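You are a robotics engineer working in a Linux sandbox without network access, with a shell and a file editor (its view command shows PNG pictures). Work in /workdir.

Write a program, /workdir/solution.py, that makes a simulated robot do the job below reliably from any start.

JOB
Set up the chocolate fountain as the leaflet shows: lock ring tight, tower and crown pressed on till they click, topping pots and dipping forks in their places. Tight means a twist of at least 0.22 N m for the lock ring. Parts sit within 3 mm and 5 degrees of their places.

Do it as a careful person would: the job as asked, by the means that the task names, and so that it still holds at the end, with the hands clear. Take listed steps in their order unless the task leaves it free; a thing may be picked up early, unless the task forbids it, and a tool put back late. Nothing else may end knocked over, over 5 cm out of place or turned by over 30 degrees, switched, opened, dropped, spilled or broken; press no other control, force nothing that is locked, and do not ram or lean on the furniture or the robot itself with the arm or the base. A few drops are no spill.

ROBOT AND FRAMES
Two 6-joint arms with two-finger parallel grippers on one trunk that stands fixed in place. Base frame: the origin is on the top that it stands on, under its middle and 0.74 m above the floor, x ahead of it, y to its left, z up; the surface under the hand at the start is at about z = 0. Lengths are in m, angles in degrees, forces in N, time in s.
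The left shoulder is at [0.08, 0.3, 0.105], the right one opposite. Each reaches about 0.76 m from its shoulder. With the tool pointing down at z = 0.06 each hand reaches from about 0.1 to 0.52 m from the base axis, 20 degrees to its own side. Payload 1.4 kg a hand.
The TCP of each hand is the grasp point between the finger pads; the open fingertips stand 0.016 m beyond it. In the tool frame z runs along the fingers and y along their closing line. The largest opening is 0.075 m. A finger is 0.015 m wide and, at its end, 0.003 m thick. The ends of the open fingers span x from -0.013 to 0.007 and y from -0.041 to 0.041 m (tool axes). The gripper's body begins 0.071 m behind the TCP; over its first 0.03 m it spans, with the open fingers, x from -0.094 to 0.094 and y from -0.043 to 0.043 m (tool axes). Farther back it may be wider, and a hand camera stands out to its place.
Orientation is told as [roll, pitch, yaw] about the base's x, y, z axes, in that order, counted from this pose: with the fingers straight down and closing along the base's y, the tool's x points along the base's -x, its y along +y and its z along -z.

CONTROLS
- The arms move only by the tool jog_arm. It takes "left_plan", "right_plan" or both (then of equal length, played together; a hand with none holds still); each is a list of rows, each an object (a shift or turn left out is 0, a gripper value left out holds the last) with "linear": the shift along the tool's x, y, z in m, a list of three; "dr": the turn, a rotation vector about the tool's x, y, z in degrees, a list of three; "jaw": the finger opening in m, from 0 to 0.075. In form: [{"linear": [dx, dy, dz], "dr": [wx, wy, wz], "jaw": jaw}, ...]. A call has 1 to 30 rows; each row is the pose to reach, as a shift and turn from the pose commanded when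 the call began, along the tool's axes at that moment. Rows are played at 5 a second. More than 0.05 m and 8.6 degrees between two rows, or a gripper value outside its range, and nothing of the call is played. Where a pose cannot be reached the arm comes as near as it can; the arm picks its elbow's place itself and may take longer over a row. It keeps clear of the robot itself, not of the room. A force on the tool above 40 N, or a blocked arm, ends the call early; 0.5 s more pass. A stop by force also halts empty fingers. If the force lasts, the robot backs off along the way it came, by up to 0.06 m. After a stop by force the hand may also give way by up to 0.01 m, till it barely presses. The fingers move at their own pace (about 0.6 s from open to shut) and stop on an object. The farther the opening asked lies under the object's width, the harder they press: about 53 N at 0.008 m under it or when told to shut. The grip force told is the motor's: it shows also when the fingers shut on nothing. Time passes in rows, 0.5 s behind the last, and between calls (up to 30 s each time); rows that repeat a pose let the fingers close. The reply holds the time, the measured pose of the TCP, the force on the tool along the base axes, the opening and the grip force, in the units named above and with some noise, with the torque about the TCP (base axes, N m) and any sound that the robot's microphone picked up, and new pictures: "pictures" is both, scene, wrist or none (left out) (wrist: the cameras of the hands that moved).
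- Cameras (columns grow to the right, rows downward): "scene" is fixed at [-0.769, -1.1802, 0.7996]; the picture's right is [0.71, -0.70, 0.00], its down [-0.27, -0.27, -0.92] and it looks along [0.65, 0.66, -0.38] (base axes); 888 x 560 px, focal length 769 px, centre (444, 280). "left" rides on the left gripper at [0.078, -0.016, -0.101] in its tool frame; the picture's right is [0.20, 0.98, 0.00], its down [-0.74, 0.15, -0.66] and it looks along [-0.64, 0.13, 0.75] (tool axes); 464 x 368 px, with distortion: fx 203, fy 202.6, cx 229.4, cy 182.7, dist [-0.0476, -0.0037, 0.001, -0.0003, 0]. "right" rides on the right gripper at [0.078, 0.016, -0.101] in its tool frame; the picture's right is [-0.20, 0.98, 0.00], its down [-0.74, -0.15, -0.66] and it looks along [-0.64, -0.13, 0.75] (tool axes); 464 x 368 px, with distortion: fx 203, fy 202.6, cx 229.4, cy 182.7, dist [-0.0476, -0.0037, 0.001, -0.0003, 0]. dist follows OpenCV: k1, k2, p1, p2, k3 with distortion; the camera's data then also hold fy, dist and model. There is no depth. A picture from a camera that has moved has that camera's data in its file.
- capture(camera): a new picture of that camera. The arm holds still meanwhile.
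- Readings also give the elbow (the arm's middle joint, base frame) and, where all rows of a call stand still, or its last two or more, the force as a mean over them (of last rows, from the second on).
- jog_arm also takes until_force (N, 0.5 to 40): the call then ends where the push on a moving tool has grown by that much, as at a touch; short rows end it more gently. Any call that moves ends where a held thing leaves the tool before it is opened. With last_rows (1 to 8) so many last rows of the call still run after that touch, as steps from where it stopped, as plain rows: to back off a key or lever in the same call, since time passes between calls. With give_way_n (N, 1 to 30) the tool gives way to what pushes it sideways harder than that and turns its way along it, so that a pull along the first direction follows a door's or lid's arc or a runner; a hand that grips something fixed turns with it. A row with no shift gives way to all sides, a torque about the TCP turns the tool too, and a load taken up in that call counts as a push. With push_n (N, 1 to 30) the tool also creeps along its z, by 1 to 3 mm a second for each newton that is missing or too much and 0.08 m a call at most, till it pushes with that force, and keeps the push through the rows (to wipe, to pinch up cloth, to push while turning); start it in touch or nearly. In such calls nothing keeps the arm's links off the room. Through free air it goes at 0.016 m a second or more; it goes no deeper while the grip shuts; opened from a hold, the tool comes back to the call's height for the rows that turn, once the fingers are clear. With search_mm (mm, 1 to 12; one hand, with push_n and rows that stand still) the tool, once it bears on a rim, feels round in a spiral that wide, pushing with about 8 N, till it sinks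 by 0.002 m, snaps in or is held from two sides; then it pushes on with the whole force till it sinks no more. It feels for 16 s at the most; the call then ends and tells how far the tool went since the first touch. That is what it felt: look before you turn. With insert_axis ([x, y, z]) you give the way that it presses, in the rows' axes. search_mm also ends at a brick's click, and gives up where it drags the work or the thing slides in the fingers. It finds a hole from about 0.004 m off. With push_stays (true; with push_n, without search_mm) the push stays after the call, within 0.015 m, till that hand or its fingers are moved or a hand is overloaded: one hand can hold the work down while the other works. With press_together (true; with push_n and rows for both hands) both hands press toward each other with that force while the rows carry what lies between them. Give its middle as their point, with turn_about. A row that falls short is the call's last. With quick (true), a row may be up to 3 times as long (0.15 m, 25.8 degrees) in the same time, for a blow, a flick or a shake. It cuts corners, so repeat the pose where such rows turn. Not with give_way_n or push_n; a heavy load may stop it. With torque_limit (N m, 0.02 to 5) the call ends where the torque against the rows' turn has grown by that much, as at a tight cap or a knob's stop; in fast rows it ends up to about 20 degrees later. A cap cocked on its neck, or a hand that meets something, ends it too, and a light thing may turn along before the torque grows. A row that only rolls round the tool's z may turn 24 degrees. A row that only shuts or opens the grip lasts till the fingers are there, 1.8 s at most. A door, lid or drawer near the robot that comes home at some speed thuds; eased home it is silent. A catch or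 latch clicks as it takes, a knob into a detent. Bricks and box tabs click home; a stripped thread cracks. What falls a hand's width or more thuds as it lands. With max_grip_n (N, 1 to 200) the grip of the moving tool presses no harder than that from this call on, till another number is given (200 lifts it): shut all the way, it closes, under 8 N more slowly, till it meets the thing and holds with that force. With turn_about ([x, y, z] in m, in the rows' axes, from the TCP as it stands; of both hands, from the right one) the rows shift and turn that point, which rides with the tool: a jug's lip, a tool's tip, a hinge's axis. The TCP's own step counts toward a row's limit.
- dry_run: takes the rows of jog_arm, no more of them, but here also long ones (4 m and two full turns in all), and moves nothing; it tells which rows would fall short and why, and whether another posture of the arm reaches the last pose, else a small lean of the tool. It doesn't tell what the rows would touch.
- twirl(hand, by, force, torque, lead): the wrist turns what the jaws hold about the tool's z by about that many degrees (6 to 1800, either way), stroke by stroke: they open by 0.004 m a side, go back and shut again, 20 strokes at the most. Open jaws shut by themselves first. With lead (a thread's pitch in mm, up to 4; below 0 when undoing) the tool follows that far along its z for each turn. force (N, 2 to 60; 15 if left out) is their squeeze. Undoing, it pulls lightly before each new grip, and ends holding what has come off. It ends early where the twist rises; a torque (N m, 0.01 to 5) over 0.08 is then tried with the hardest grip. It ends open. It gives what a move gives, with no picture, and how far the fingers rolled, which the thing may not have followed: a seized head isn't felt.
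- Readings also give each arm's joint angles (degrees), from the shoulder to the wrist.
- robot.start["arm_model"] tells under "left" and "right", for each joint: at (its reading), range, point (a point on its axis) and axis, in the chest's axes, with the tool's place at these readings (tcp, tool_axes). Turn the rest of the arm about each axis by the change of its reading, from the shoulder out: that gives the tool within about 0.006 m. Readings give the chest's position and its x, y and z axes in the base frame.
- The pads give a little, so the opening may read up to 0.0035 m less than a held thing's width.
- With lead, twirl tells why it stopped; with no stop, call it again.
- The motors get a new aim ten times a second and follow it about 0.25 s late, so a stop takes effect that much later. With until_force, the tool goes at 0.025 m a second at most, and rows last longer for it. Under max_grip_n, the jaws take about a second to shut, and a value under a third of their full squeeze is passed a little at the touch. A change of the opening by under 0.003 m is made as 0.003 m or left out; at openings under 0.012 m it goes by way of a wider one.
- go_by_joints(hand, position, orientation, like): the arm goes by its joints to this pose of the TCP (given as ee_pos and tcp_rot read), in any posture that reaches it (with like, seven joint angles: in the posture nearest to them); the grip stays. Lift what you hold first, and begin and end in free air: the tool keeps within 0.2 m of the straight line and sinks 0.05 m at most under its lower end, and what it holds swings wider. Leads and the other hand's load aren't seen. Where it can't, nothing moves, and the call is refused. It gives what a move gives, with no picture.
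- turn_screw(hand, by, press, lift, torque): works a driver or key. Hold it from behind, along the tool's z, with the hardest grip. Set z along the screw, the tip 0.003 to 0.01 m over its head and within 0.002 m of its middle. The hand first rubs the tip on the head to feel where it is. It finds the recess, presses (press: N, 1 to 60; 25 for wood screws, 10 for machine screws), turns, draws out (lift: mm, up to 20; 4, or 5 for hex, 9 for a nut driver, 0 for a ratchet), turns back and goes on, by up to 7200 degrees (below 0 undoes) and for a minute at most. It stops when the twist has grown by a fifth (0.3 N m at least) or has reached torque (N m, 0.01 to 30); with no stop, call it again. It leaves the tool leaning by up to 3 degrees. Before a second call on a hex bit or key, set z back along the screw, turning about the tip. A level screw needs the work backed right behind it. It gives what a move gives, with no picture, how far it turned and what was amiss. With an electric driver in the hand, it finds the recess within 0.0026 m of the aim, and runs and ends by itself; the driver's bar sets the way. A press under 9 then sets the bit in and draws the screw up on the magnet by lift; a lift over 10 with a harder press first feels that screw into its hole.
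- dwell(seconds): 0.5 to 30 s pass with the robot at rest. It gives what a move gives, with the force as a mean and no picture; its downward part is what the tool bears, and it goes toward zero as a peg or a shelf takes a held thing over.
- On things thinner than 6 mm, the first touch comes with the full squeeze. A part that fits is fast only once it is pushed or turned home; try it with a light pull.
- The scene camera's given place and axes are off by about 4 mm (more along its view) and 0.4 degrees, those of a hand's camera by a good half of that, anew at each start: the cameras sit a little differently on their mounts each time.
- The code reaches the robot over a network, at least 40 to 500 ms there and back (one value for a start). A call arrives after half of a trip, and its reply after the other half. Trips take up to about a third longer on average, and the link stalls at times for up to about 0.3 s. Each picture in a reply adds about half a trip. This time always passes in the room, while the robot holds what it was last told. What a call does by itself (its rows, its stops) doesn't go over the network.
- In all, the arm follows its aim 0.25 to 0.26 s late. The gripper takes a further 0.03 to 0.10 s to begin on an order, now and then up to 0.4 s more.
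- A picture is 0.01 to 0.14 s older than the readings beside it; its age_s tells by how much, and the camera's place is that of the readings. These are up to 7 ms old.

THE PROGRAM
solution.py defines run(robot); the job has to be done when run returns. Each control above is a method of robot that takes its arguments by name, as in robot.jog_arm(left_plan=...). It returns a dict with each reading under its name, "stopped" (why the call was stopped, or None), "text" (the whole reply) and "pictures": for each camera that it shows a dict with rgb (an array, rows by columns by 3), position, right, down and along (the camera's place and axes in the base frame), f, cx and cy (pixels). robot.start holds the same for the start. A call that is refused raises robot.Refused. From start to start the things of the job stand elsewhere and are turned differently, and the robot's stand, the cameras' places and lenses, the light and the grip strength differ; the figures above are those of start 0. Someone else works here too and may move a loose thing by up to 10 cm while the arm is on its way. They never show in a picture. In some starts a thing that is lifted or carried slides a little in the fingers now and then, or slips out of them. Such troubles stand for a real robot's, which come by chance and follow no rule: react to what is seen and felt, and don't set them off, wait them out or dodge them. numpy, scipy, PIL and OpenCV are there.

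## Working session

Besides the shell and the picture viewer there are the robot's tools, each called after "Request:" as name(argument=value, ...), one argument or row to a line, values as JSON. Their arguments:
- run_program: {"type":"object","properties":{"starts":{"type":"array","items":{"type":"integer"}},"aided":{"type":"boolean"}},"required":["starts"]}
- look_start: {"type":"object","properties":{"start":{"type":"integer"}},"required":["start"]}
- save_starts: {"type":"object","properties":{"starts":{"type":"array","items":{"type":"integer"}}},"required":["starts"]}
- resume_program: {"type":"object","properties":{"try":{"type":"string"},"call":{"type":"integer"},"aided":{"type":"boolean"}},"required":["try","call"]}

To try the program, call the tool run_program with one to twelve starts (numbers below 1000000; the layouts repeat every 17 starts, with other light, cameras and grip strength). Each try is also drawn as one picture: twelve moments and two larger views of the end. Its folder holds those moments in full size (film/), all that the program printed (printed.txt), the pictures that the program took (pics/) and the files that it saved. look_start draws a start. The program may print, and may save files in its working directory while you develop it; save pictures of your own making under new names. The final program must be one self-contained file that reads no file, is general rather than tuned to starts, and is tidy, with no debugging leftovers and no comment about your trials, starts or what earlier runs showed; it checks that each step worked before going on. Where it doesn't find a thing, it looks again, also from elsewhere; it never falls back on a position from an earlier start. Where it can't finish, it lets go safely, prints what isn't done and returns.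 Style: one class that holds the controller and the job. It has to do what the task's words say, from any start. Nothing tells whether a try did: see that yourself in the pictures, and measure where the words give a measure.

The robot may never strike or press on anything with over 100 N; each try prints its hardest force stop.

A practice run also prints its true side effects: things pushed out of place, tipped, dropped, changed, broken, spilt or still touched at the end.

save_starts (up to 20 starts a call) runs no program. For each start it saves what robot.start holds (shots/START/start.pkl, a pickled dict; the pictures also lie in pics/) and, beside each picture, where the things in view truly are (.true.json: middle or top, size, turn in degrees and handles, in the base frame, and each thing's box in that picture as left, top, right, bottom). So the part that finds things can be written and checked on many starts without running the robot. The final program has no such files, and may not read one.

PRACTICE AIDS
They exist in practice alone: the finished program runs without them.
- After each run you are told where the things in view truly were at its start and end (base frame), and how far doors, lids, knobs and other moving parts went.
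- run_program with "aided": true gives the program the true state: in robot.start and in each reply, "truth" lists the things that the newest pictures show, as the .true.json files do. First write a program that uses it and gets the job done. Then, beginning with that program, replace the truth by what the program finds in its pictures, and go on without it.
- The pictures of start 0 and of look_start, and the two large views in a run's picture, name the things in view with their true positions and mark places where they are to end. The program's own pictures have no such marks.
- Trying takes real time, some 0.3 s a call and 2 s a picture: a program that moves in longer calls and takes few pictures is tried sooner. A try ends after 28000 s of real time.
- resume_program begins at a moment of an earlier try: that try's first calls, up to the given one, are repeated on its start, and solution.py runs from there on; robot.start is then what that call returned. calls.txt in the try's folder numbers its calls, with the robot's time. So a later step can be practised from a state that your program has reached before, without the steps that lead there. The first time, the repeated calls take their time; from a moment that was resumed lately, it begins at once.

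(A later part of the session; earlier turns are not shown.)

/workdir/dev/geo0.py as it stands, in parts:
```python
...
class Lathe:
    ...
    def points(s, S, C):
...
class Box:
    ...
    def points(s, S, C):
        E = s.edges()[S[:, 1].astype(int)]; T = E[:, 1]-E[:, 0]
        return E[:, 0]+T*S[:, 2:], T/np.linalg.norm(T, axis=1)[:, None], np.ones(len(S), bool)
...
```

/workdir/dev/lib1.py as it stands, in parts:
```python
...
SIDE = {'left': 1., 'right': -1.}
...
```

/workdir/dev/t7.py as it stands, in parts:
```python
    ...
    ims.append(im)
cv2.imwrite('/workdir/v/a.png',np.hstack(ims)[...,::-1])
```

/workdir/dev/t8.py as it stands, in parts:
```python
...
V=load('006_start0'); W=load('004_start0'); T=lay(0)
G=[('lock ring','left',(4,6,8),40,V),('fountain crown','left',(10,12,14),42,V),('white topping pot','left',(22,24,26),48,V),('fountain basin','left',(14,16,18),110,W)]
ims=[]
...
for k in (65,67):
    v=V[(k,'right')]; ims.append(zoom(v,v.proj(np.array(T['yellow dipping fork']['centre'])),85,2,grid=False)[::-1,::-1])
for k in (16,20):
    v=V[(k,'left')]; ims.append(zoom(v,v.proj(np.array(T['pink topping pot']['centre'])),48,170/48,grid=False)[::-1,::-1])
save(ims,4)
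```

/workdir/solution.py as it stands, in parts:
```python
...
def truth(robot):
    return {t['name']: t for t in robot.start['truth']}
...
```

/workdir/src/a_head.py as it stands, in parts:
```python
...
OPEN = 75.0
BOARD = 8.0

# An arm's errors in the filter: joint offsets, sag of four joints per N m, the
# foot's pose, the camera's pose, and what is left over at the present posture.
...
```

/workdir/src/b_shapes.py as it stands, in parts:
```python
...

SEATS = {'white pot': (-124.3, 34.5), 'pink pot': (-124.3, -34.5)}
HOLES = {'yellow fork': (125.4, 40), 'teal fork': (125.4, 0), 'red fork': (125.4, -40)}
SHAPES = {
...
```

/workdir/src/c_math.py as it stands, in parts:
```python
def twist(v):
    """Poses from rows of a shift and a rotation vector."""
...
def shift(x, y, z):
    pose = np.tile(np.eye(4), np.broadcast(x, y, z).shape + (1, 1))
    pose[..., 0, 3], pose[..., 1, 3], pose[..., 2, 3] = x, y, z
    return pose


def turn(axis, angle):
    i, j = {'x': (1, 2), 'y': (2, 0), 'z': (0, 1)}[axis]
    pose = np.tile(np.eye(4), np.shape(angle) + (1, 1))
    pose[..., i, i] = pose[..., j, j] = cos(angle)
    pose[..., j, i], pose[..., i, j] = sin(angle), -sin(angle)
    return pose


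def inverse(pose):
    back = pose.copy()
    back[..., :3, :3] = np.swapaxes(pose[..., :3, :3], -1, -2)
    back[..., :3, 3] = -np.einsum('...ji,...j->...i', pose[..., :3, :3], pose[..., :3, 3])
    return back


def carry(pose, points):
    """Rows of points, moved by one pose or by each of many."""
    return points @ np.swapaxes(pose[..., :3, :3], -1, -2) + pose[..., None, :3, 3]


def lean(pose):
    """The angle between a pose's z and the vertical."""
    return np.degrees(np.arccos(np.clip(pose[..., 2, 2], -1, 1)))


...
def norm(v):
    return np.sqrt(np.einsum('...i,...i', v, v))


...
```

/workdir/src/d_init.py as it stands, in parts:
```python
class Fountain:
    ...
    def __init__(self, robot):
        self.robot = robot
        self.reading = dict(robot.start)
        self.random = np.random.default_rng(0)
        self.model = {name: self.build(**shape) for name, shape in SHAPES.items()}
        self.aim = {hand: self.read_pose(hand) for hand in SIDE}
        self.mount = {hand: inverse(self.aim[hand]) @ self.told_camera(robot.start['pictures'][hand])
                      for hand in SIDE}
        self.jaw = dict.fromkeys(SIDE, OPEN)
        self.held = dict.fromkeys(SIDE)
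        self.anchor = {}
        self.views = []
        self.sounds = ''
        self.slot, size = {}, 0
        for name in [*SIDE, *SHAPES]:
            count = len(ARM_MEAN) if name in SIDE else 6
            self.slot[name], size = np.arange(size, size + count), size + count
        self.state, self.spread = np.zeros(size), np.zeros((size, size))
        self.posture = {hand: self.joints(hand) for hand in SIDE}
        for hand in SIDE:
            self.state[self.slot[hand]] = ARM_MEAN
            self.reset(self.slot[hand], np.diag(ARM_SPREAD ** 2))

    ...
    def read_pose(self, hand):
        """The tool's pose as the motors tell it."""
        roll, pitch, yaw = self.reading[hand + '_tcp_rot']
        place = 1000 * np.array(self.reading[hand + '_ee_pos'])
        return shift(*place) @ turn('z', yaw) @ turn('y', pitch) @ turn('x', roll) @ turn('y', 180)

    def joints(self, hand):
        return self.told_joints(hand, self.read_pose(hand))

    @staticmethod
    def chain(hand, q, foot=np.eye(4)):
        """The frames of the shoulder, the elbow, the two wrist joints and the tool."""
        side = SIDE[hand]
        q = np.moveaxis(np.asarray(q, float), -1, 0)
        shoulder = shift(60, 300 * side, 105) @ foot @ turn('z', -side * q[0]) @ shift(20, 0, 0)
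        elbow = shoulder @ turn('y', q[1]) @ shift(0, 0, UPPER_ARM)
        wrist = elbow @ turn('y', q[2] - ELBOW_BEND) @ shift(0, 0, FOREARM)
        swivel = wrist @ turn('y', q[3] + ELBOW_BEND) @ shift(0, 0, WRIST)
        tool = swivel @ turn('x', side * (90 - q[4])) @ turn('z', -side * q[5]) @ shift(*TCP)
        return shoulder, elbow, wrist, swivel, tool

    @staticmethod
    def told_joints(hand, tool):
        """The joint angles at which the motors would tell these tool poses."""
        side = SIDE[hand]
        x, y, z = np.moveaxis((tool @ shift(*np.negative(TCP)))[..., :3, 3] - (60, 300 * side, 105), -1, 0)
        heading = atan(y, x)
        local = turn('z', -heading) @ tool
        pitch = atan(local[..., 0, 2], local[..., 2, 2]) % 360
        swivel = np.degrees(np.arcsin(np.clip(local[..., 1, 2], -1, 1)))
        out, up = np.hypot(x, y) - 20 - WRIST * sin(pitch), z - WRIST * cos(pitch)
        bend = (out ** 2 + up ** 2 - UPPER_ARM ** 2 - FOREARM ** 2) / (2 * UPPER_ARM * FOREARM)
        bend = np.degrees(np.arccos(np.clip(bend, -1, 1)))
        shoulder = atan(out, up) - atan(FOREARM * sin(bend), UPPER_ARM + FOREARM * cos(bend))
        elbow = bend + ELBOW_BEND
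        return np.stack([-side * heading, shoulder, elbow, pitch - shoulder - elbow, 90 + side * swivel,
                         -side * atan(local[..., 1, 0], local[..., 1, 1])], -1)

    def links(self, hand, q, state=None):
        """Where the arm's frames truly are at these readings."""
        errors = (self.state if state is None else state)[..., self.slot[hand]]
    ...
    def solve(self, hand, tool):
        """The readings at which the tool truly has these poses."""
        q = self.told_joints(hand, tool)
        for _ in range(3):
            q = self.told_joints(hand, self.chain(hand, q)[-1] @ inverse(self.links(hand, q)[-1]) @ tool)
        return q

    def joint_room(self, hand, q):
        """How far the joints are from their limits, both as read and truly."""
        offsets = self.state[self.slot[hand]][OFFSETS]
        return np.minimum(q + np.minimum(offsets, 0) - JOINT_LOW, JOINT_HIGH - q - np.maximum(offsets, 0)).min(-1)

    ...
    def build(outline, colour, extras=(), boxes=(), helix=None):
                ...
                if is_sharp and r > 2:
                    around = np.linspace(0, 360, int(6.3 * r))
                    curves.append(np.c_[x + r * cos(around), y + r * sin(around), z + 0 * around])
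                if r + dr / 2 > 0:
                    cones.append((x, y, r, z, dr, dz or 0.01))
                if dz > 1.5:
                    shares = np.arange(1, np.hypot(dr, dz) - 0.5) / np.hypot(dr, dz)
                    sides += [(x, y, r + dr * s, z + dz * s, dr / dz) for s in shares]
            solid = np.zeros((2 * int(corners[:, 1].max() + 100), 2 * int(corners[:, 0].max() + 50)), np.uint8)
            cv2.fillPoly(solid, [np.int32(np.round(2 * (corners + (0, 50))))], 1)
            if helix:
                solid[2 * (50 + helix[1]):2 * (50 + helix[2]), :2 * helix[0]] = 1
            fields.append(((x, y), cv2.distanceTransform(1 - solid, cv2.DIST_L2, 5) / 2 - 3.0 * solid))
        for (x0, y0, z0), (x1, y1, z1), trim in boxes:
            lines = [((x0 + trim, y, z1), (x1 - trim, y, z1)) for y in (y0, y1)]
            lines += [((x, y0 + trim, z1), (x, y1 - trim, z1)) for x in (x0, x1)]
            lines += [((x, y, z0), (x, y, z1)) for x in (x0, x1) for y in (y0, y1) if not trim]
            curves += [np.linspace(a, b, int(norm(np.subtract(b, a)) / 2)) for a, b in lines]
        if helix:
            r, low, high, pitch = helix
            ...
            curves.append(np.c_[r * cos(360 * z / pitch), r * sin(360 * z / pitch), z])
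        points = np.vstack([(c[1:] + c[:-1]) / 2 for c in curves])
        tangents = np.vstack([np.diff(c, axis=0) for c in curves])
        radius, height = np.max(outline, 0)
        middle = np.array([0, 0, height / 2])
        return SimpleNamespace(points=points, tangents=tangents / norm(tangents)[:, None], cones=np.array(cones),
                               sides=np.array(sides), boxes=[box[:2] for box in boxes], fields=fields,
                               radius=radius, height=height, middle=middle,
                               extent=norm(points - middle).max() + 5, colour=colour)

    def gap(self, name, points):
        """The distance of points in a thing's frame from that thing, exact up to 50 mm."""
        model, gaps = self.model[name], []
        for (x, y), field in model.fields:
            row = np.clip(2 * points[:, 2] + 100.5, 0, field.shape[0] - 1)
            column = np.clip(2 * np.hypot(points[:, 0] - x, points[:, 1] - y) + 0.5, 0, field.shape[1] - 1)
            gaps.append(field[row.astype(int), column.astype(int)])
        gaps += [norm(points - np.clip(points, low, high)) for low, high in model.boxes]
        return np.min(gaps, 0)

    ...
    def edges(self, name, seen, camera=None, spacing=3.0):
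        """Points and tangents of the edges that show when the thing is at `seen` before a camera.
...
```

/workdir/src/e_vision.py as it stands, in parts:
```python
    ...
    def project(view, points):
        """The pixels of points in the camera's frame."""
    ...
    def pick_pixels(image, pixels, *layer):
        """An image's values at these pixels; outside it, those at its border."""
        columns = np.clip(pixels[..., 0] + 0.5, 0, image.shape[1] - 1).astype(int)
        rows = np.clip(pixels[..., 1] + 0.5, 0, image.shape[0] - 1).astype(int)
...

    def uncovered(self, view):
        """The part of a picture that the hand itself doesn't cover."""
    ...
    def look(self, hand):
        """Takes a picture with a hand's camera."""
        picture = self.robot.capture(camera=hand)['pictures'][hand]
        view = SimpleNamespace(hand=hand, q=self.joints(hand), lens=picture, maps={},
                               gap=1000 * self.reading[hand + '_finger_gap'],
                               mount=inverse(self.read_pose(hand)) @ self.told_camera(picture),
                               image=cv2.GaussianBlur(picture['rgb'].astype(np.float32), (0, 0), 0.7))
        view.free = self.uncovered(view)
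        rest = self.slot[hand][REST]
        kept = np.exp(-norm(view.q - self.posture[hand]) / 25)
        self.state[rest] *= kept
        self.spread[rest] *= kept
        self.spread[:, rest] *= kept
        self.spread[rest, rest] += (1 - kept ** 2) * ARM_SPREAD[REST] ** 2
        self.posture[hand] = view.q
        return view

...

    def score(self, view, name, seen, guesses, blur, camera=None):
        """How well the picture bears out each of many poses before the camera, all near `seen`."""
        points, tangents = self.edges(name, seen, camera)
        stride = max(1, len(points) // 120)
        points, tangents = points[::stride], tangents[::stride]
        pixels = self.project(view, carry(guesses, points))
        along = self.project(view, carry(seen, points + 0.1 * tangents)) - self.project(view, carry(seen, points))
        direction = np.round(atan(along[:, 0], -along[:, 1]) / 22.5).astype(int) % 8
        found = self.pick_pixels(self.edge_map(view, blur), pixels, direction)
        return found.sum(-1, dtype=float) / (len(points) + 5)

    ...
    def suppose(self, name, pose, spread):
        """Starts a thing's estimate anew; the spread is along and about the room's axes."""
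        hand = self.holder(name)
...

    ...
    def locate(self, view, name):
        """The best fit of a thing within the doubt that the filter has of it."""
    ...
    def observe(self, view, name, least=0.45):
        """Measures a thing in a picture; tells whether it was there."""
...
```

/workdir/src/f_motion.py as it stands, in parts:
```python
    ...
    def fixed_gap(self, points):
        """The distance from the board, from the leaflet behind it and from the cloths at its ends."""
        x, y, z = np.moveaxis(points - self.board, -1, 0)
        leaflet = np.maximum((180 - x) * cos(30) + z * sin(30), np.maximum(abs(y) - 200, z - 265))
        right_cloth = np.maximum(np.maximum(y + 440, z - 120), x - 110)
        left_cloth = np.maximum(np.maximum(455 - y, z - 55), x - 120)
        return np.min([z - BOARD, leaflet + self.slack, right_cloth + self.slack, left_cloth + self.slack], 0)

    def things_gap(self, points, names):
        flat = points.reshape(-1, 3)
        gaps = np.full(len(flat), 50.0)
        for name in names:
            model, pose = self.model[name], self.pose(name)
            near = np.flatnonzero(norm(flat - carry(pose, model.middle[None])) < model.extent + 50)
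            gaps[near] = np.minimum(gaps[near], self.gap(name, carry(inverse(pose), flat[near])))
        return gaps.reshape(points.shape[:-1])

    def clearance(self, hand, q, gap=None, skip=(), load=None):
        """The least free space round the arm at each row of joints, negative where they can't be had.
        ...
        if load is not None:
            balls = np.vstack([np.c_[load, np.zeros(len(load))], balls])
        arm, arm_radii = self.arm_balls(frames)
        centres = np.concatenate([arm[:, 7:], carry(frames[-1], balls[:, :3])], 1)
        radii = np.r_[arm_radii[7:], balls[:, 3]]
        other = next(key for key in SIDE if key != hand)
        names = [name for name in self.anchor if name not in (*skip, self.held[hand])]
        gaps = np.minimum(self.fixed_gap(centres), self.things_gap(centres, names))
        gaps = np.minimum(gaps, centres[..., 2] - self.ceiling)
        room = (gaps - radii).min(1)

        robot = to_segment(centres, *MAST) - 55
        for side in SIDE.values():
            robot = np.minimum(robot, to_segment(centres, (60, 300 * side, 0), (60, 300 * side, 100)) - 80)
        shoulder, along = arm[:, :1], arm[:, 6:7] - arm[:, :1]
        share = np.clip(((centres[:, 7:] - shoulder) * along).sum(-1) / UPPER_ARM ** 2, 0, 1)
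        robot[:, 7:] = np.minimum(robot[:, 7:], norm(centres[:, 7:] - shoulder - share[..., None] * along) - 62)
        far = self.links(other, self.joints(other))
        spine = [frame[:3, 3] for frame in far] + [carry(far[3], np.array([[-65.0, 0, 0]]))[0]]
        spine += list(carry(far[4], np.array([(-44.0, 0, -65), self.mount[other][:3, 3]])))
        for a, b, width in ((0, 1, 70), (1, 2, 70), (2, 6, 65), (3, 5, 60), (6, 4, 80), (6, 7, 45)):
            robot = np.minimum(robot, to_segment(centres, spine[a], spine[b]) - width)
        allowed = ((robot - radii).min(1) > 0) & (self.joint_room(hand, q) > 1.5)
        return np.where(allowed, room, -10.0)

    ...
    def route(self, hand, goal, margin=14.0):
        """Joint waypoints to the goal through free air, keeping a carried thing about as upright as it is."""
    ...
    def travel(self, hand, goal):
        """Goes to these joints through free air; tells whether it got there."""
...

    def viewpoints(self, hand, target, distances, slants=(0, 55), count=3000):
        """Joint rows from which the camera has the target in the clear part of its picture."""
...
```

```bash
cd /workdir/src; python3 - <<'EOF'
s=open('f_motion.py').read()
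s=s.replace("""        allowed = ((robot - radii).min(1) > 0) & (self.joint_room(hand, q) > 1.5)
        return np.where(allowed, room, -10.0)""","""        return np.min([room, 4 * (robot - radii).min(1), 10 * (self.joint_room(hand, q) - 1)], 0)""")
s=s.replace("np.min([z - BOARD, leaflet + self.slack, right_cloth + self.slack, left_cloth + self.slack], 0)","np.minimum(z - self.floor, np.min([leaflet, right_cloth, left_cloth], 0) - self.board_doubt)")
s=s.replace("        gaps = np.minimum(gaps, centres[..., 2] - self.ceiling)\n","")
open('f_motion.py','w').write(s)
s=open('d_init.py').read()
s=s.replace("        self.views = []\n","        self.views = []\n        self.board, self.board_doubt, self.floor = np.array([345.0, 30, 0]), 50.0, 135.0\n")
s=s.replace("""            if helix:
                solid[""","""            if body is outline:
                z, r = np.argwhere(solid).T / 2 - [[50], [0]]
                picks = np.searchsorted(np.cumsum(r), np.linspace(0, r.sum(), 42)[1:-1])
                around = 137.5 * np.arange(40)
                spots = np.c_[r[picks] * cos(around), r[picks] * sin(around), z[picks]]
            if helix:
                solid[""")
s=s.replace("extent=norm(points - middle).max() + 5, colour=colour)","extent=norm(points - middle).max() + 5, colour=colour, spots=spots)")
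open('d_init.py','w').write(s)
s=open('e_vision.py').read()
s=s.replace("""    def score(self""","""    @staticmethod
    def colour_map(view, colour):
        \"\"\"How well each pixel fits a colour, from 0 to 1.\"\"\"
        if colour not in view.maps:
            red, green, blue = np.moveaxis(np.log(view.image + 4), -1, 0)
            warm, cool = red - green, blue - green
            ramp = lambda value, no, yes: np.clip((value - no) / (yes - no), 0, 1)
            fits = {'pink': lambda: ramp(warm, 0.2, 0.4) * ramp(cool, -0.08, 0.05),
                    'red': lambda: ramp(warm, 0.6, 0.9),
                    'teal': lambda: ramp(warm, -0.15, -0.4),
                    'yellow': lambda: ramp(cool, -0.8, -1.1) * ramp(warm, 0.6, 0.4),
                    'grey': lambda: ramp(abs(warm) + abs(cool), 0.55, 0.35),
                    'dark': lambda: ramp(green - np.median(green[view.free]), -0.4, -0.7)}
            view.maps[colour] = np.float16(fits[colour]() * view.free)
        return view.maps[colour]

    def tint(self, view, name, seen):
        \"\"\"The share of a thing's body that has its colour in the picture.\"\"\"
        model = self.model[name]
        pixels = self.project(view, carry(seen, model.spots))
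        fits = self.pick_pixels(self.colour_map(view, model.colour), pixels).sum(-1, dtype=float)
        return fits / (self.pick_pixels(view.free, pixels).sum(-1) + 2)

    def score(self""")
s=s.replace("return found.sum(-1, dtype=float) / (len(points) + 5)","return found.sum(-1, dtype=float) / (len(points) + 5) + 0.15 * self.tint(view, name, guesses)")
open('e_vision.py','w').write(s)
EOF
cat > g_find.py <<'EOF'
    # ---- Finding things ----

    def visit(self, hand, options, cost):
        """Goes to the cheapest reachable row of joints and takes a picture there."""
        for q in options[np.argsort(cost)[:4]]:
            if self.travel(hand, q):
                self.views.append(self.look(hand))
                return self.views[-1]
        return None

    def spot_base(self, view):
        """Seeks the base at each large pink patch of a picture, at any heading."""
        count, _, boxes, middles = cv2.connectedComponentsWithStats(np.uint8(self.colour_map(view, 'pink') > 0.5))
        camera, lens, best = self.camera(view), view.lens, None
        for patch in 1 + np.argsort(-boxes[1:, cv2.CC_STAT_AREA])[:3]:
            ray = camera[:3, :3] @ [*((middles[patch] - (lens['cx'], lens['cy'])) / lens['f']), 1]
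            x, y, _ = camera[:3, 3] + ray * (60 - camera[2, 3]) / min(ray[2], -0.1)
            if boxes[patch, cv2.CC_STAT_AREA] < 600 or abs(y) > 330:
                continue
            steps = np.mgrid[-28:29:4, -28:29:4].reshape(2, -1)
            poses = shift(x + steps[0], y + steps[1], BOARD) @ turn('z', np.arange(0, 360, 4.0))[:, None]
            seen = inverse(camera) @ poses
            merit = np.array([self.score(view, 'base', row[len(row) // 2], row, 3) for row in seen])
            for heading in np.argsort(-merit.max(1))[:5]:
                pose = poses[heading, merit[heading].argmax()]
                self.suppose('base', pose, (30, 30, 0.05, 0.02, 0.02, 5))
                fit = self.locate(view, 'base')
                if fit and (best is None or fit.share > best[0].share):
                    best = fit, pose
        self.anchor.pop('base', None)
        if best is None or best[0].share < 0.45:
            return False
        self.suppose('base', best[1], (30, 30, 0.05, 0.02, 0.02, 5))
        self.absorb(view, 'base', best[0])
        return True

    def find_base(self, hand):
        for target in ((240, 10, 50), (240, 100, 50), (240, -80, 50), (330, 10, 50)):
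            options = self.viewpoints(hand, target, (300, 380), (0, 35))
            view = self.visit(hand, options, norm(options - self.joints(hand)))
            if view and self.spot_base(view):
                return True
        return False

    def calibrate(self, hand, count=10):
        """Learns an arm's errors from pictures of the base, taken in widely differing postures."""
        options = self.viewpoints(hand, self.pose('base')[:3, 3] + (0, 0, 40), (210, 330), (0, 60), 12000)
        chosen, path = [np.argmin(norm(options - self.joints(hand)))], [self.joints(hand)]
        while len(chosen) < count:
            chosen.append(np.argmax(norm((options[:, None] - options[chosen]) * (1, 1, 1, 1, 1, 0.5)).min(1)))
        seen = 0
        while chosen:
            index = min(chosen, key=lambda i: norm(options[i] - self.joints(hand)))
            chosen.remove(index)
            view = self.visit(hand, options[[index]], [0])
            seen += bool(view and self.observe(view, 'base'))
        return seen

    def park(self, hand):
        return self.travel(hand, np.array([-15, -35, 85, 70, 90, 0.0]))

EOF
cat > ../dev/devkit.py <<'EOF'


import pickle, time
np.set_printoptions(precision=2, suppress=True, linewidth=200)
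TRUE = {'base': 'fountain base', 'basin': 'fountain basin', 'tower': 'fountain tower', 'crown': 'fountain crown', 'white pot': 'white topping pot', 'pink pot': 'pink topping pot',
        'red fork': 'red dipping fork', 'teal fork': 'teal dipping fork', 'yellow fork': 'yellow dipping fork'}
class Dev(Fountain):
    def __init__(s, robot):
        s.log = open('dev.txt', 'w'); s.all_views = []; s.truth = {}; s.t0 = time.time()
        super().__init__(robot); s.note_truth(robot.start)
    def say(s, *a): print(*a, file=s.log, flush=True)
    def note_truth(s, r):
        for t in r.get('truth') or []: s.truth[t['name']] = t
    def true(s, name): return s.truth.get(TRUE.get(name, name))
    def take_reply(s, r):
        super().take_reply(r); s.note_truth(r)
        odd = [k for k in r if 'reach' in k]
        if odd or r['stopped']: s.say('!!', r['stopped'], odd)
    def look(s, hand):
        cap = s.robot.capture
        class R:
            def capture(_, **k):
                r = cap(**k); s.note_truth(r); s.now = {t['name']: t for t in r.get('truth') or []}; return r
        rob, s.robot = s.robot, R()
        try: v = super().look(hand)
        finally: s.robot = rob
        v.n = len(s.all_views); v.truth = s.now; s.all_views.append(v); return v
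    def absorb(s, view, name, fit):
        super().absorb(view, name, fit)
        s.say(f'  v{view.n} {view.hand[0]} {name}: share {fit.share:.2f} n {fit.count} sur {fit.surprise:.1f}', s.report(name))
    def report(s, name):
        P = s.pose(name); c = carry(P, s.model[name].middle[None])[0]; t = s.true(name)
        return f'at {c.round(1)} lean {lean(P):.1f}' + (f" err {(c - 1000 * np.array(t['centre'])).round(1)} tilt {t['tilt']}" if t else '')
    def dump(s, path='dump.pkl'):
        V = [dict(vars(v), maps={}, image=None, free=None) for v in s.all_views]
        pickle.dump(dict(views=V, start={k: v for k, v in s.robot.start.items()}, state=s.state, spread=s.spread, anchor=s.anchor, truth=s.truth), open(path, 'wb'))
EOF
cat > ../dev/mk.sh <<'EOF'
#!/bin/bash
# mk.sh [test.py]: builds solution.py (with the dev kit and a test if given)
cd /workdir; cat src/[a-y]_*.py > dev/core.py
if [ -n "$1" ]; then cat dev/core.py dev/devkit.py $1 > solution.py; else cat dev/core.py src/z_run.py > solution.py; fi
cat dev/core.py dev/devkit.py > dev/kit.py
EOF
chmod +x ../dev/mk.sh; cat > ../dev/x1.py <<'EOF'
def run(robot):
    d = Dev(robot)
    try:
        d.park('right')
        d.say('found', d.find_base('left'), time.time()-d.t0)
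        d.say('cal', d.calibrate('left'), d.state[d.slot['left']], time.time()-d.t0)
        for hand, ys in (('left', (120, 380)), ('right', (-100, -320))):
            if hand == 'right':
                d.park('left'); d.say('cal', d.calibrate('right'), d.state[d.slot['right']], time.time()-d.t0)
            for y in ys:
                for x in (280, 460):
                    o = d.viewpoints(hand, (x, y, 20), (280, 350), (0, 30)); d.visit(hand, o, norm(o-d.joints(hand)))
    finally: d.dump()
EOF
../dev/mk.sh dev/x1.py; cd ..; python3 -c "import solution"
```

```text
(no output)
```

Request:
run_program(
  starts=[0],
  aided=true,
)

```text
start 0: the program crashed; ended at 4 s after 1 calls; force stops 0; side effects: none; picture: runs/010_start0/film.png
truly, at the start (base frame, m): fountain base middle [0.227, 0.022, 0.06], turned -105.0 degrees; fountain basin middle [0.277, 0.324, 0.023], turned 47.0 degrees; auger middle [0.41, -0.105, 0.07], turned -90.0 degrees; large tier middle [0.295, -0.225, 0.023], turned -90.0 degrees; medium tier middle [0.34, -0.346, 0.022], turned -90.0 degrees; small tier middle [0.405, -0.267, 0.021], turned -90.0 degrees; pink topping pot middle [0.483, 0.308, 0.024], turned -54.0 degrees; white topping pot middle [0.523, 0.441, 0.022], turned 40.0 degrees; red dipping fork middle [0.482, -0.372, 0.066], turned -90.0 degrees; teal dipping fork middle [0.482, -0.288, 0.066], turned -90.0 degrees; yellow dipping fork middle [0.482, -0.33, 0.066], turned -90.0 degrees; lock ring middle [0.47, 0.173, 0.019], turned -101.0 degrees; fountain tower middle [0.458, -0.152, 0.029], turned 97.0 degrees; fountain crown middle [0.438, 0.049, 0.019], turned 37.0 degrees; fork holder middle [0.482, -0.33, 0.023], turned 0.0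 degrees; pink t-shirt middle [0.316, -0.529, 0.032], its own corners (two of the hem, then the upper outer ends) [[0.32, -0.608, 0.001], [0.312, -0.536, 0.001], [0.414, -0.48, 0.001], [0.239, -0.584, 0.001]], the middle of its top edge [0.338, -0.445, 0.005], 20% lying open
truly, at the end (base frame, m): fountain base middle [0.227, 0.022, 0.06], turned -105.0 degrees; fountain basin middle [0.277, 0.324, 0.023], turned 47.0 degrees; auger middle [0.41, -0.105, 0.07], turned -90.0 degrees; large tier middle [0.295, -0.225, 0.023], turned -90.0 degrees; medium tier middle [0.34, -0.346, 0.022], turned -90.0 degrees; small tier middle [0.405, -0.267, 0.021], turned -90.0 degrees; pink topping pot middle [0.483, 0.308, 0.024], turned -54.0 degrees; white topping pot middle [0.523, 0.441, 0.022], turned 40.0 degrees; red dipping fork middle [0.482, -0.372, 0.066], turned -90.0 degrees; teal dipping fork middle [0.482, -0.288, 0.066], turned -90.0 degrees; yellow dipping fork middle [0.482, -0.33, 0.066], turned -90.0 degrees; lock ring middle [0.47, 0.173, 0.019], turned -101.0 degrees; fountain tower middle [0.458, -0.152, 0.029], turned 97.0 degrees; fountain crown middle [0.438, 0.049, 0.019], turned 37.0 degrees; red checked napkin middle [0.343, 0.563, 0.02], its own corners [[0.238, 0.586, 0.001], [0.293, 0.512, 0.001], [0.304, 0.483, 0.001], [0.455, 0.633, 0.001]], 26% lying open; fountain board middle [0.345, 0.03, 0.012], turned -90.0 degrees
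Traceback (most recent call last):
  File "solution.py", line 862, in run
    d.say('cal', d.calibrate('left'), d.state[d.slot['left']], time.time()-d.t0)
                 ~~~~~~~~~~~^^^^^^^^
  File "solution.py", line 806, in calibrate
    options = self.viewpoints(hand, self.pose('base')[:3, 3] + (0, 0, 40), (210, 330), (0, 60), 12000)
                                    ~~~~~~~~~^^^^^^^^
  File "solution.py", line 514, in pose
    pose = self.anchor[name] @ twist(state[..., self.slot[name]])
           ~~~~~~~~~~~^^^^^^
KeyError: 'base'
```

```bash
cd /workdir/dev; cat > off.py <<'EOF'
from kit import *
import os
os.chdir('/workdir/v')
class Fake:
    """kinematic stand-in: follows the rows exactly"""
    def __init__(s, start): s.start = start; s.f = None; s.calls = 0
    def jog_arm(s, **k):
        s.calls += 1; out = {'stopped': None, 'text': ''}
        for h in SIDE:
            if h+'_plan' in k:
                r = k[h+'_plan'][-1]; T = s.f.aim[h] @ twist(np.r_[np.array(r['linear'])*1000, r['dr']])
                out[h+'_ee_pos'] = T[:3, 3]/1000; out[h+'_tcp_rot'] = Rotation.from_matrix((T @ turn('y', 180))[:3, :3]).as_euler('xyz', degrees=True); out[h+'_finger_gap'] = r['jaw']
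        return out
def fresh(start, cls=Dev):
    if isinstance(start, int): start = pickle.load(open(f'/workdir/shots/{start}/start.pkl', 'rb'))
    r = Fake(start); d = cls(r); r.f = d; return d
def put(d, h, q):
    T = d.chain(h, q)[-1]; d.aim[h] = T
    d.reading[h+'_ee_pos'] = T[:3, 3]/1000; d.reading[h+'_tcp_rot'] = Rotation.from_matrix((T @ turn('y', 180))[:3, :3]).as_euler('xyz', degrees=True)
def load(run, state=True, file='dump.pkl'):
    import glob
    D = pickle.load(open(glob.glob(f'/workdir/runs/{run}*/{file}')[0], 'rb')); d = fresh(D['start']); d.truth = D['truth']
    for v in D['views']:
        v = SimpleNamespace(**v); v.image = cv2.GaussianBlur(v.lens['rgb'].astype(np.float32), (0, 0), 0.7); v.free = d.uncovered(v); d.all_views.append(v)
    if state: d.state, d.spread, d.anchor = D['state'], D['spread'], D['anchor']
    d.say = print
    return d
def draw(d, v, names=None, k=2, seen=None, crop=None):
    im = cv2.resize(v.lens['rgb'], None, fx=k, fy=k, interpolation=cv2.INTER_CUBIC); cam = d.camera(v); U = []
    for n in (names if names is not None else d.anchor):
        Z = inverse(cam) @ d.pose(n) if seen is None else seen
        u = d.project(v, carry(Z, d.edges(n, Z, cam if seen is None else None, 4)[0])); u = u[d.pick_pixels(v.free, u)]; U.append(u)
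        for x, y in (u+.5)*k-.5: cv2.circle(im, (int(x*16), int(y*16)), 12, (0, 255, 0), -1, cv2.LINE_AA, 4)
    if crop:
        u = np.vstack(U); c = (u.max(0)+u.min(0))/2*k if len(u) else np.array([232, 184])*k; im = cv2.getRectSubPix(im, (crop, crop), tuple(map(float, c)))
    cv2.putText(im, f'{v.n}{v.hand[0]}', (3, 14), 0, .5, (0, 255, 255), 1)
    return im
def save(ims, cols=3, out='/workdir/v/a.png'):
    h = max(i.shape[0] for i in ims); w = max(i.shape[1] for i in ims)
    W = np.zeros((h*((len(ims)+cols-1)//cols), w*cols, 3), np.uint8)
    for k, i in enumerate(ims): W[k//cols*h:k//cols*h+i.shape[0], k%cols*w:k%cols*w+i.shape[1]] = i
    cv2.imwrite(out, W[..., ::-1])
EOF
python3 - <<'EOF'
from off import *
d=fresh(0)
print(d.joints('left'), d.mount['left'], d.park('right'), d.joints('right'))
o=d.viewpoints('left',(240,10,50),(300,380),(0,35)); print(len(o))
print(d.clearance('left',d.joints('left')[None]), d.clearance('left',np.array([[0,0,70,70,90,0.],[-15,-35,85,70,90,0],[40,0,70,70,90,0]])))
print(d.chain('left',[-15,-35,85,70,90,0])[-1])
count=3000
u=lambda a,b: np.random.uniform(a,b,count)
cams=(shift(240,10,50) @ turn('z', u(0, 360)) @ turn('y', 180 + u(0,35))@ shift(0, 0, -u(300,380)) @ turn('z', u(0, 360))@ turn('y', u(-15, 15)) @ turn('x', u(-26, -16)))
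q=d.solve('left',cams@inverse(d.mount['left'])); print(np.sort(d.joint_room('left',q))[::-1][:100:10], carry(inverse(cams[:3]),np.array([[240,10,50.]])))
EOF
```

```text
[ 0.36 25.79 74.49 80.92 89.79  0.36] [[   0.2    -0.74   -0.64   77.83]
 [   0.98    0.15    0.13  -15.85]
 [  -0.     -0.66    0.75 -100.74]
 [   0.      0.      0.      1.  ]] True [-15. -35.  85.  70.  90.   0.]
0
[-36.52] [8. 8. 8.]
[[ -0.48  -0.26   0.84 256.94]
 [ -0.13   0.97   0.22 352.77]
 [ -0.87   0.    -0.5  366.39]
 [  0.     0.     0.     1.  ]]
[32.91 22.07 18.16 13.6  12.52 11.18  9.23  8.55  7.67  6.68] [[[ -31.25 -116.42  359.04]]

 [[  79.2   -93.11  309.16]]

 [[  17.23  -99.45  314.23]]]
```

```bash
cd /workdir/src; python3 - <<'EOF'
s=open('f_motion.py').read()
s=s.replace("np.full(len(flat), 50.0)","np.full(len(flat), FAR)").replace("model.extent + 50","model.extent + FAR")
open('f_motion.py','w').write(s)
s=open('d_init.py').read()
s=s.replace("corners[:, 1].max() + 100","corners[:, 1].max() + 2 * FAR").replace("corners[:, 0].max() + 50","corners[:, 0].max() + FAR").replace("corners + (0, 50)","corners + (0, FAR)").replace("[[50], [0]]","[[FAR], [0]]").replace("2 * (50 + helix[1]):2 * (50 + helix[2])","2 * (FAR + helix[1]):2 * (FAR + helix[2])").replace("2 * points[:, 2] + 100.5","2 * (points[:, 2] + FAR) + 0.5").replace("exact up to 50 mm","exact up to FAR")
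open('d_init.py','w').write(s)
s=open('f_motion.py').read().replace("np.full(len(flat), FAR)","np.full(len(flat), float(FAR))"); open('f_motion.py','w').write(s)
s=open('a_head.py').read().replace("BOARD = 8.0\n","BOARD = 8.0\nFAR = 75\n"); open('a_head.py','w').write(s)
EOF
../dev/mk.sh dev/x1.py; cd ../dev; python3 - <<'EOF'
from off import *
d=fresh(0)
print(d.park('right'))
t=time.time(); o=d.viewpoints('left',(240,10,50),(300,380),(0,35)); print(len(o),time.time()-t)
o=d.viewpoints('left',(240,10,50),(210,330),(0,60),12000); print(len(o),time.time()-t, o.min(0),o.max(0))
for q in o[:10]: print(d.route('left',q) is not None and len(d.route('left',q)), d.travel('left',q), round(time.time()-t,1))
EOF
```

```text
True
122 0.0505681037902832
453 0.4286668300628662 [   4.1   -53.4    71.5    37.61   31.83 -112.95] [105.17  20.55 137.4   83.92 133.56 113.7 ]
1 True 0.5
1 True 0.5
1 True 0.5
1 True 0.5
1 True 0.5
1 True 0.6
1 True 0.6
1 True 0.6
1 True 0.7
1 True 0.7
```

Request:
run_program(
  starts=[0],
  aided=true,
)

```text
start 0: the program ran to its end; ended at 122 s after 61 calls; force stops 0; side effects: none; picture: runs/011_start0/film.png
truly, at the start (base frame, m): fountain base middle [0.227, 0.022, 0.06], turned -105.0 degrees; fountain basin middle [0.277, 0.324, 0.023], turned 47.0 degrees; auger middle [0.41, -0.105, 0.07], turned -90.0 degrees; large tier middle [0.295, -0.225, 0.023], turned -90.0 degrees; medium tier middle [0.34, -0.346, 0.022], turned -90.0 degrees; small tier middle [0.405, -0.267, 0.021], turned -90.0 degrees; pink topping pot middle [0.483, 0.308, 0.024], turned -54.0 degrees; white topping pot middle [0.523, 0.441, 0.022], turned 40.0 degrees; red dipping fork middle [0.482, -0.372, 0.066], turned -90.0 degrees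; teal dipping fork middle [0.482, -0.288, 0.066], turned -90.0 degrees; yellow dipping fork middle [0.482, -0.33, 0.066], turned -90.0 degrees; lock ring middle [0.47, 0.173, 0.019], turned -101.0 degrees; fountain tower middle [0.458, -0.152, 0.029], turned 97.0 degrees; fountain crown middle [0.438, 0.049, 0.019], turned 37.0 degrees; fork holder middle [0.482, -0.33, 0.023], turned 0.0 degrees; pink t-shirt middle [0.316, -0.529, 0.032], its own corners (two of the hem, then the upper outer ends) [[0.32, -0.608, 0.001], [0.312, -0.536, 0.001], [0.414, -0.48, 0.001], [0.239, -0.584, 0.001]], the middle of its top edge [0.338, -0.445, 0.005], 20% lying open
truly, at the end (base frame, m): fountain base middle [0.227, 0.022, 0.06], turned -105.0 degrees; fountain basin middle [0.277, 0.324, 0.023], turned 47.0 degrees; auger middle [0.41, -0.105, 0.07], turned -90.0 degrees; large tier middle [0.295, -0.225, 0.023], turned -90.0 degrees; medium tier middle [0.34, -0.346, 0.022], turned -90.0 degrees; small tier middle [0.405, -0.267, 0.021], turned -90.0 degrees; pink topping pot middle [0.483, 0.308, 0.024], turned -54.0 degrees; white topping pot middle [0.523, 0.441, 0.022], turned 40.0 degrees; red dipping fork middle [0.482, -0.372, 0.066], turned -90.0 degrees; teal dipping fork middle [0.482, -0.288, 0.066], turned -90.0 degrees; yellow dipping fork middle [0.482, -0.33, 0.066], turned -90.0 degrees; lock ring middle [0.47, 0.173, 0.019], turned -101.0 degrees; fountain tower middle [0.458, -0.152, 0.029], turned 97.0 degrees; fountain crown middle [0.438, 0.049, 0.019], turned 37.0 degrees; fork holder middle [0.482, -0.33, 0.023], turned 0.0 degrees; pink t-shirt middle [0.316, -0.529, 0.032], its own corners (two of the hem, then the upper outer ends) [[0.32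, -0.608, 0.001], [0.312, -0.536, 0.001], [0.414, -0.48, 0.001], [0.239, -0.584, 0.001]], the middle of its top edge [0.338, -0.445, 0.005], 20% lying open
```

```bash
cd /workdir; cat $(ls -d runs/* | tail -1)/dev.txt
```

```text
  v0 l base: share 0.72 n 701 sur 3.5 at [236.6  23.8  59.5] lean 0.0 err [ 9.6  1.8 -0.5] tilt 0
found True 10.26973843574524
  v1 l base: share 0.72 n 702 sur 3.1 at [240.6  22.8  59.5] lean 0.0 err [13.6  0.8 -0.5] tilt 0
  v2 l base: share 0.68 n 509 sur 6.6 at [238.7  21.5  59.5] lean 0.0 err [11.7 -0.5 -0.5] tilt 0
  v3 l base: share 0.66 n 718 sur 3.0 at [238.6  21.5  59.5] lean 0.0 err [11.6 -0.5 -0.5] tilt 0
  v4 l base: share 0.67 n 453 sur 5.0 at [238.6  20.5  59.5] lean 0.0 err [11.6 -1.5 -0.5] tilt 0
  v5 l base: share 0.73 n 506 sur 8.2 at [237.8  20.8  59.5] lean 0.0 err [10.8 -1.2 -0.5] tilt 0
  v6 l base: share 0.69 n 514 sur 2.7 at [238.   20.4  59.5] lean 0.0 err [11.  -1.6 -0.5] tilt 0
  v7 l base: share 0.75 n 720 sur 23.4 at [239.7  20.3  59.5] lean 0.0 err [12.7 -1.7 -0.5] tilt 0
  v8 l base: share 0.70 n 420 sur 7.8 at [240.   19.9  59.5] lean 0.0 err [13.  -2.1 -0.5] tilt 0
  v9 l base: share 0.71 n 492 sur 4.8 at [239.7  19.7  59.5] lean 0.0 err [12.7 -2.3 -0.5] tilt 0
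  v10 l base: share 0.68 n 376 sur 1.7 at [239.6  20.1  59.5] lean 0.0 err [12.6 -1.9 -0.5] tilt 0
cal 10 [ 0.09  0.17  0.19 -4.23 -1.13 -0.84  0.08  0.13  0.14  1.11 -0.96  0.41  2.23 -0.03 -1.4  -0.01  0.79  0.96 -1.2  -0.43 -0.05 -0.08  0.27  0.12 -0.27 -0.08  0.07  0.02] 73.00476479530334
  v15 r base: share 0.70 n 380 sur 3.4 at [239.3  23.2  59.5] lean 0.0 err [12.3  1.2 -0.5] tilt 0
  v16 r base: share 0.73 n 415 sur 1.3 at [238.7  23.3  59.5] lean 0.0 err [11.7  1.3 -0.5] tilt 0
  v17 r base: share 0.64 n 712 sur 6.7 at [238.4  23.5  59.5] lean 0.0 err [11.4  1.5 -0.5] tilt 0
  v18 r base: share 0.72 n 720 sur 2.7 at [238.5  23.6  59.5] lean 0.0 err [11.5  1.6 -0.5] tilt 0
  v19 r base: share 0.79 n 590 sur 0.7 at [238.4  23.7  59.5] lean 0.0 err [11.4  1.7 -0.5] tilt 0
  v20 r base: share 0.73 n 532 sur 11.8 at [238.   23.7  59.5] lean 0.0 err [11.   1.7 -0.5] tilt 0
  v21 r base: share 0.75 n 482 sur 5.3 at [237.5  23.3  59.5] lean 0.0 err [10.5  1.3 -0.5] tilt 0
  v22 r base: share 0.70 n 668 sur 6.6 at [237.6  23.5  59.5] lean 0.0 err [10.6  1.5 -0.5] tilt 0
  v23 r base: share 0.66 n 534 sur 4.7 at [237.6  23.7  59.5] lean 0.0 err [10.6  1.7 -0.5] tilt 0
  v24 r base: share 0.72 n 824 sur 5.0 at [237.7  23.5  59.5] lean 0.0 err [10.7  1.5 -0.5] tilt 0
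cal 10 [-0.31 -0.32 -0.11 -2.28 -1.75  1.83  0.09  0.13  0.16  0.55  2.06 -3.27 -1.53  0.16 -0.76 -0.06  0.71  2.15  0.35 -0.34  0.12  0.1  -0.53 -0.6  -0.29  0.04 -0.12  0.02] 139.45755624771118
```

```bash
cd /workdir; cat > dev/x2.py <<'EOF'
def run(robot):
    d = Dev(robot)
    try:
        d.park('right'); d.find_base('left')
        for hand, ys in (('left', (120, 380)), ('right', (-100, -320))):
            d.calibrate(hand)
            for y in ys:
                for x in (280, 460):
                    o = d.viewpoints(hand, (x, y, 20), (280, 350), (0, 30)); v = d.visit(hand, o, norm(o-d.joints(hand))); d.observe(v, 'base')
            d.park(hand)
        off = d.pose('base')[:3, 3] * [1, 1, 0] - 1000 * np.array(d.true('base')['centre']) * [1, 1, 0]
        for n in SHAPES:
            if n != 'base' and d.true(n):
                c = 1000 * np.array(d.true(n)['centre']) + off
                d.suppose(n, shift(*(c - d.model[n].middle)), [2] * 6)
        d.board = d.pose('auger')[:3, 3] * [1, 1, 0] + [-65, 135, 0]; d.board_doubt = 10; d.floor = 40
        for hand, names in (('left', ('basin', 'lock ring', 'crown', 'white pot', 'pink pot')), ('right', ('auger', 'tower', 'large tier', 'medium tier', 'small tier', 'yellow fork'))):
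            for n in names:
                c = carry(d.pose(n), d.model[n].middle[None])[0]; k = 50 if n in ('basin',) else 20 if n in ('auger', 'tower', 'large tier', 'yellow fork') else 0
                for sl in ((0, 25), (35, 50), (55, 70)):
                    o = d.viewpoints(hand, c, (135 + k, 175 + k), sl, 8000)
                    if len(o):
                        v = d.visit(hand, o, norm(o-d.joints(hand)) * d.random.uniform(.3, 1, len(o)))
                        if v: v.target = n
            d.park(hand)
    finally: d.dump()
EOF
dev/mk.sh dev/x2.py
```

```text
(no output)
```

Request:
run_program(
  starts=[3,8,10],
  aided=true,
)

```text
start 3: the program ran to its end; ended at 244 s after 130 calls; force stops 0; side effects: none; picture: runs/012_start3/film.png
truly, at the start (base frame, m): fountain base middle [0.235, 0.065, 0.06], turned 88.0 degrees; fountain basin middle [0.24, 0.342, 0.023], turned 86.0 degrees; auger middle [0.41, -0.105, 0.07], turned -90.0 degrees; large tier middle [0.295, -0.225, 0.023], turned -90.0 degrees; medium tier middle [0.34, -0.346, 0.022], turned -90.0 degrees; small tier middle [0.405, -0.267, 0.021], turned -90.0 degrees; pink topping pot middle [0.524, 0.323, 0.022], turned -146.0 degrees; white topping pot middle [0.43, 0.433, 0.024], turned 31.0 degrees; red dipping fork middle [0.482, -0.372, 0.066], turned -90.0 degrees; teal dipping fork middle [0.482, -0.288, 0.066], turned -90.0 degrees; yellow dipping fork middle [0.482, -0.33, 0.066], turned -90.0 degrees; lock ring middle [0.445, 0.097, 0.019], turned 105.0 degrees; fountain tower middle [0.465, 0.026, 0.029], turned 73.0 degrees; fountain crown middle [0.433, 0.211, 0.019], turned 170.0 degrees; fork holder middle [0.482, -0.33,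 0.023], turned 0.0 degrees; pink t-shirt middle [0.316, -0.529, 0.032], its own corners (two of the hem, then the upper outer ends) [[0.32, -0.608, 0.001], [0.312, -0.536, 0.001], [0.414, -0.48, 0.001], [0.239, -0.584, 0.001]], the middle of its top edge [0.338, -0.445, 0.005], 20% lying open
truly, at the end (base frame, m): fountain base middle [0.235, 0.065, 0.06], turned 88.0 degrees; fountain basin middle [0.301, 0.324, 0.023], turned 83.0 degrees; auger middle [0.41, -0.105, 0.07], turned -90.0 degrees; large tier middle [0.295, -0.225, 0.023], turned -90.0 degrees; medium tier middle [0.34, -0.346, 0.022], turned -90.0 degrees; small tier middle [0.405, -0.267, 0.021], turned -90.0 degrees; pink topping pot middle [0.524, 0.323, 0.022], turned -146.0 degrees; white topping pot middle [0.43, 0.433, 0.024], turned 31.0 degrees; red dipping fork middle [0.482, -0.372, 0.066], turned -90.0 degrees; teal dipping fork middle [0.482, -0.288, 0.066], turned -90.0 degrees; yellow dipping fork middle [0.482, -0.33, 0.066], turned -90.0 degrees; lock ring middle [0.445, 0.097, 0.019], turned 105.0 degrees; fountain tower middle [0.487, 0.019, 0.029], turned -11.0 degrees; fountain crown middle [0.433, 0.211, 0.019], turned 169.0 degrees; pink t-shirt middle [0.316, -0.529, 0.032], its own corners (two of the hem, then the upper outer ends) [[0.32, -0.608, 0.001], [0.312, -0.536, 0.001], [0.414, -0.48, 0.001], [0.239, -0.584, 0.001]], the middle of its top edge [0.338, -0.445, 0.005], 20% lying open; fork holder middle [0.482, -0.33, 0.023], turned 0.0 degrees

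start 8: the program ran to its end; ended at 252 s after 127 calls; force stops 0; side effects: none; picture: runs/012_start8/film.png
truly, at the start (base frame, m): fountain base middle [0.275, 0.03, 0.06], turned -90.0 degrees; fountain basin middle [0.276, 0.362, 0.023], turned 172.0 degrees; auger middle [0.41, -0.105, 0.07], turned -90.0 degrees; large tier middle [0.295, -0.225, 0.023], turned -90.0 degrees; medium tier middle [0.34, -0.346, 0.022], turned -90.0 degrees; small tier middle [0.405, -0.267, 0.021], turned -90.0 degrees; pink topping pot middle [0.455, 0.335, 0.024], turned -117.0 degrees; white topping pot middle [0.497, 0.442, 0.024], turned 8.0 degrees; red dipping fork middle [0.482, -0.372, 0.066], turned -90.0 degrees; teal dipping fork middle [0.482, -0.288, 0.066], turned -90.0 degrees; yellow dipping fork middle [0.482, -0.33, 0.066], turned -90.0 degrees; lock ring middle [0.409, 0.112, 0.019], turned -139.0 degrees; fountain tower middle [0.44, -0.185, 0.068], turned -90.0 degrees; fountain crown middle [0.407, 0.001, 0.019], turned 1.0 degrees; fork holder middle [0.482, -0.33, 0.023], turned 0.0 degrees; pink t-shirt middle [0.316, -0.529, 0.032], its own corners (two of the hem, then the upper outer ends) [[0.32, -0.608, 0.001], [0.312, -0.536, 0.001], [0.414, -0.48, 0.001], [0.239, -0.584, 0.001]], the middle of its top edge [0.338, -0.445, 0.005], 20% lying open
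truly, at the end (base frame, m): fountain base middle [0.275, 0.03, 0.06], turned -90.0 degrees; fountain basin middle [0.276, 0.362, 0.023], turned 172.0 degrees; auger middle [0.41, -0.105, 0.07], turned -90.0 degrees; large tier middle [0.295, -0.225, 0.023], turned -90.0 degrees; medium tier middle [0.34, -0.346, 0.022], turned -90.0 degrees; small tier middle [0.405, -0.267, 0.021], turned -90.0 degrees; pink topping pot middle [0.455, 0.335, 0.024], turned -117.0 degrees; white topping pot middle [0.497, 0.442, 0.024], turned 8.0 degrees; red dipping fork middle [0.482, -0.372, 0.066], turned -90.0 degrees; teal dipping fork middle [0.482, -0.288, 0.066], turned -90.0 degrees; yellow dipping fork middle [0.482, -0.33, 0.066], turned -90.0 degrees; lock ring middle [0.409, 0.112, 0.019], turned -139.0 degrees; fountain tower middle [0.44, -0.185, 0.068], turned -90.0 degrees; fountain crown middle [0.407, 0.001, 0.019], turned 1.0 degrees; pink t-shirt middle [0.316, -0.529, 0.032], its own corners (two of the hem, then the upper outer ends) [[0.32, -0.608, 0.001], [0.312, -0.536, 0.001], [0.414, -0.48, 0.001], [0.239, -0.584, 0.001]], the middle of its top edge [0.338, -0.445, 0.005], 20% lying open; fork holder middle [0.482, -0.33, 0.023], turned 0.0 degrees

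start 10: the program ran to its end; ended at 257 s after 130 calls; force stops 0; side effects: none; picture: runs/012_start10/film.png
truly, at the start (base frame, m): fountain base middle [0.291, 0.019, 0.06], turned -10.0 degrees; fountain basin middle [0.247, 0.353, 0.023], turned -42.0 degrees; auger middle [0.41, -0.105, 0.07], turned -90.0 degrees; large tier middle [0.266, -0.169, 0.023], turned -153.0 degrees; medium tier middle [0.34, -0.346, 0.022], turned -90.0 degrees; small tier middle [0.405, -0.267, 0.021], turned -90.0 degrees; pink topping pot middle [0.5, 0.338, 0.024], turned 21.0 degrees; white topping pot middle [0.465, 0.431, 0.024], turned -50.0 degrees; red dipping fork middle [0.482, -0.372, 0.066], turned -90.0 degrees; teal dipping fork middle [0.482, -0.288, 0.066], turned -90.0 degrees; yellow dipping fork middle [0.482, -0.33, 0.066], turned -90.0 degrees; lock ring middle [0.322, 0.169, 0.019], turned 71.0 degrees; fountain tower middle [0.414, -0.175, 0.029], turned 169.0 degrees; fountain crown middle [0.418, 0.227, 0.019], turned -5.0 degrees; fork holder middle [0.482, -0.33, 0.023], turned 0.0 degrees; pink t-shirt middle [0.316, -0.529, 0.032], its own corners (two of the hem, then the upper outer ends) [[0.32, -0.608, 0.001], [0.312, -0.536, 0.001], [0.414, -0.48, 0.001], [0.239, -0.584, 0.001]], the middle of its top edge [0.338, -0.445, 0.005], 20% lying open
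truly, at the end (base frame, m): fountain base middle [0.291, 0.019, 0.06], turned -10.0 degrees; fountain basin middle [0.247, 0.353, 0.023], turned -42.0 degrees; auger middle [0.41, -0.105, 0.07], turned -90.0 degrees; large tier middle [0.266, -0.169, 0.023], turned -153.0 degrees; medium tier middle [0.34, -0.346, 0.022], turned -90.0 degrees; small tier middle [0.405, -0.267, 0.021], turned -90.0 degrees; pink topping pot middle [0.5, 0.338, 0.024], turned 21.0 degrees; white topping pot middle [0.465, 0.431, 0.024], turned -50.0 degrees; red dipping fork middle [0.482, -0.372, 0.066], turned -90.0 degrees; teal dipping fork middle [0.482, -0.288, 0.066], turned -90.0 degrees; yellow dipping fork middle [0.482, -0.33, 0.066], turned -90.0 degrees; lock ring middle [0.322, 0.169, 0.019], turned 71.0 degrees; fountain tower middle [0.414, -0.175, 0.029], turned 169.0 degrees; fountain crown middle [0.418, 0.227, 0.019], turned -5.0 degrees; pink t-shirt middle [0.316, -0.529, 0.032], its own corners (two of the hem, then the upper outer ends) [[0.32, -0.608, 0.001], [0.312, -0.536, 0.001], [0.414, -0.48, 0.001], [0.239, -0.584, 0.001]], the middle of its top edge [0.338, -0.445, 0.005], 20% lying open; fork holder middle [0.482, -0.33, 0.023], turned 0.0 degrees
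```

```bash
cd /workdir; for r in $(ls -d runs/* | tail -3); do echo $r; grep -c . $r/dev.txt; grep '!!' $r/dev.txt; tail -1 $r/dev.txt; done
```

```text
runs/012_start10
25
  v26 r base: share 0.75 n 259 sur 0.7 at [285.8  23.5  59.5] lean 0.0 err [-5.2  4.5 -0.5] tilt 0
runs/012_start3
27
  v26 r base: share 0.54 n 248 sur 0.2 at [241.8  65.1  59.5] lean 0.0 err [ 6.8  0.1 -0.5] tilt 0
runs/012_start8
25
  v26 r base: share 0.81 n 123 sur 0.9 at [277.   28.3  59.5] lean 0.0 err [ 2.  -1.7 -0.5] tilt 0
```

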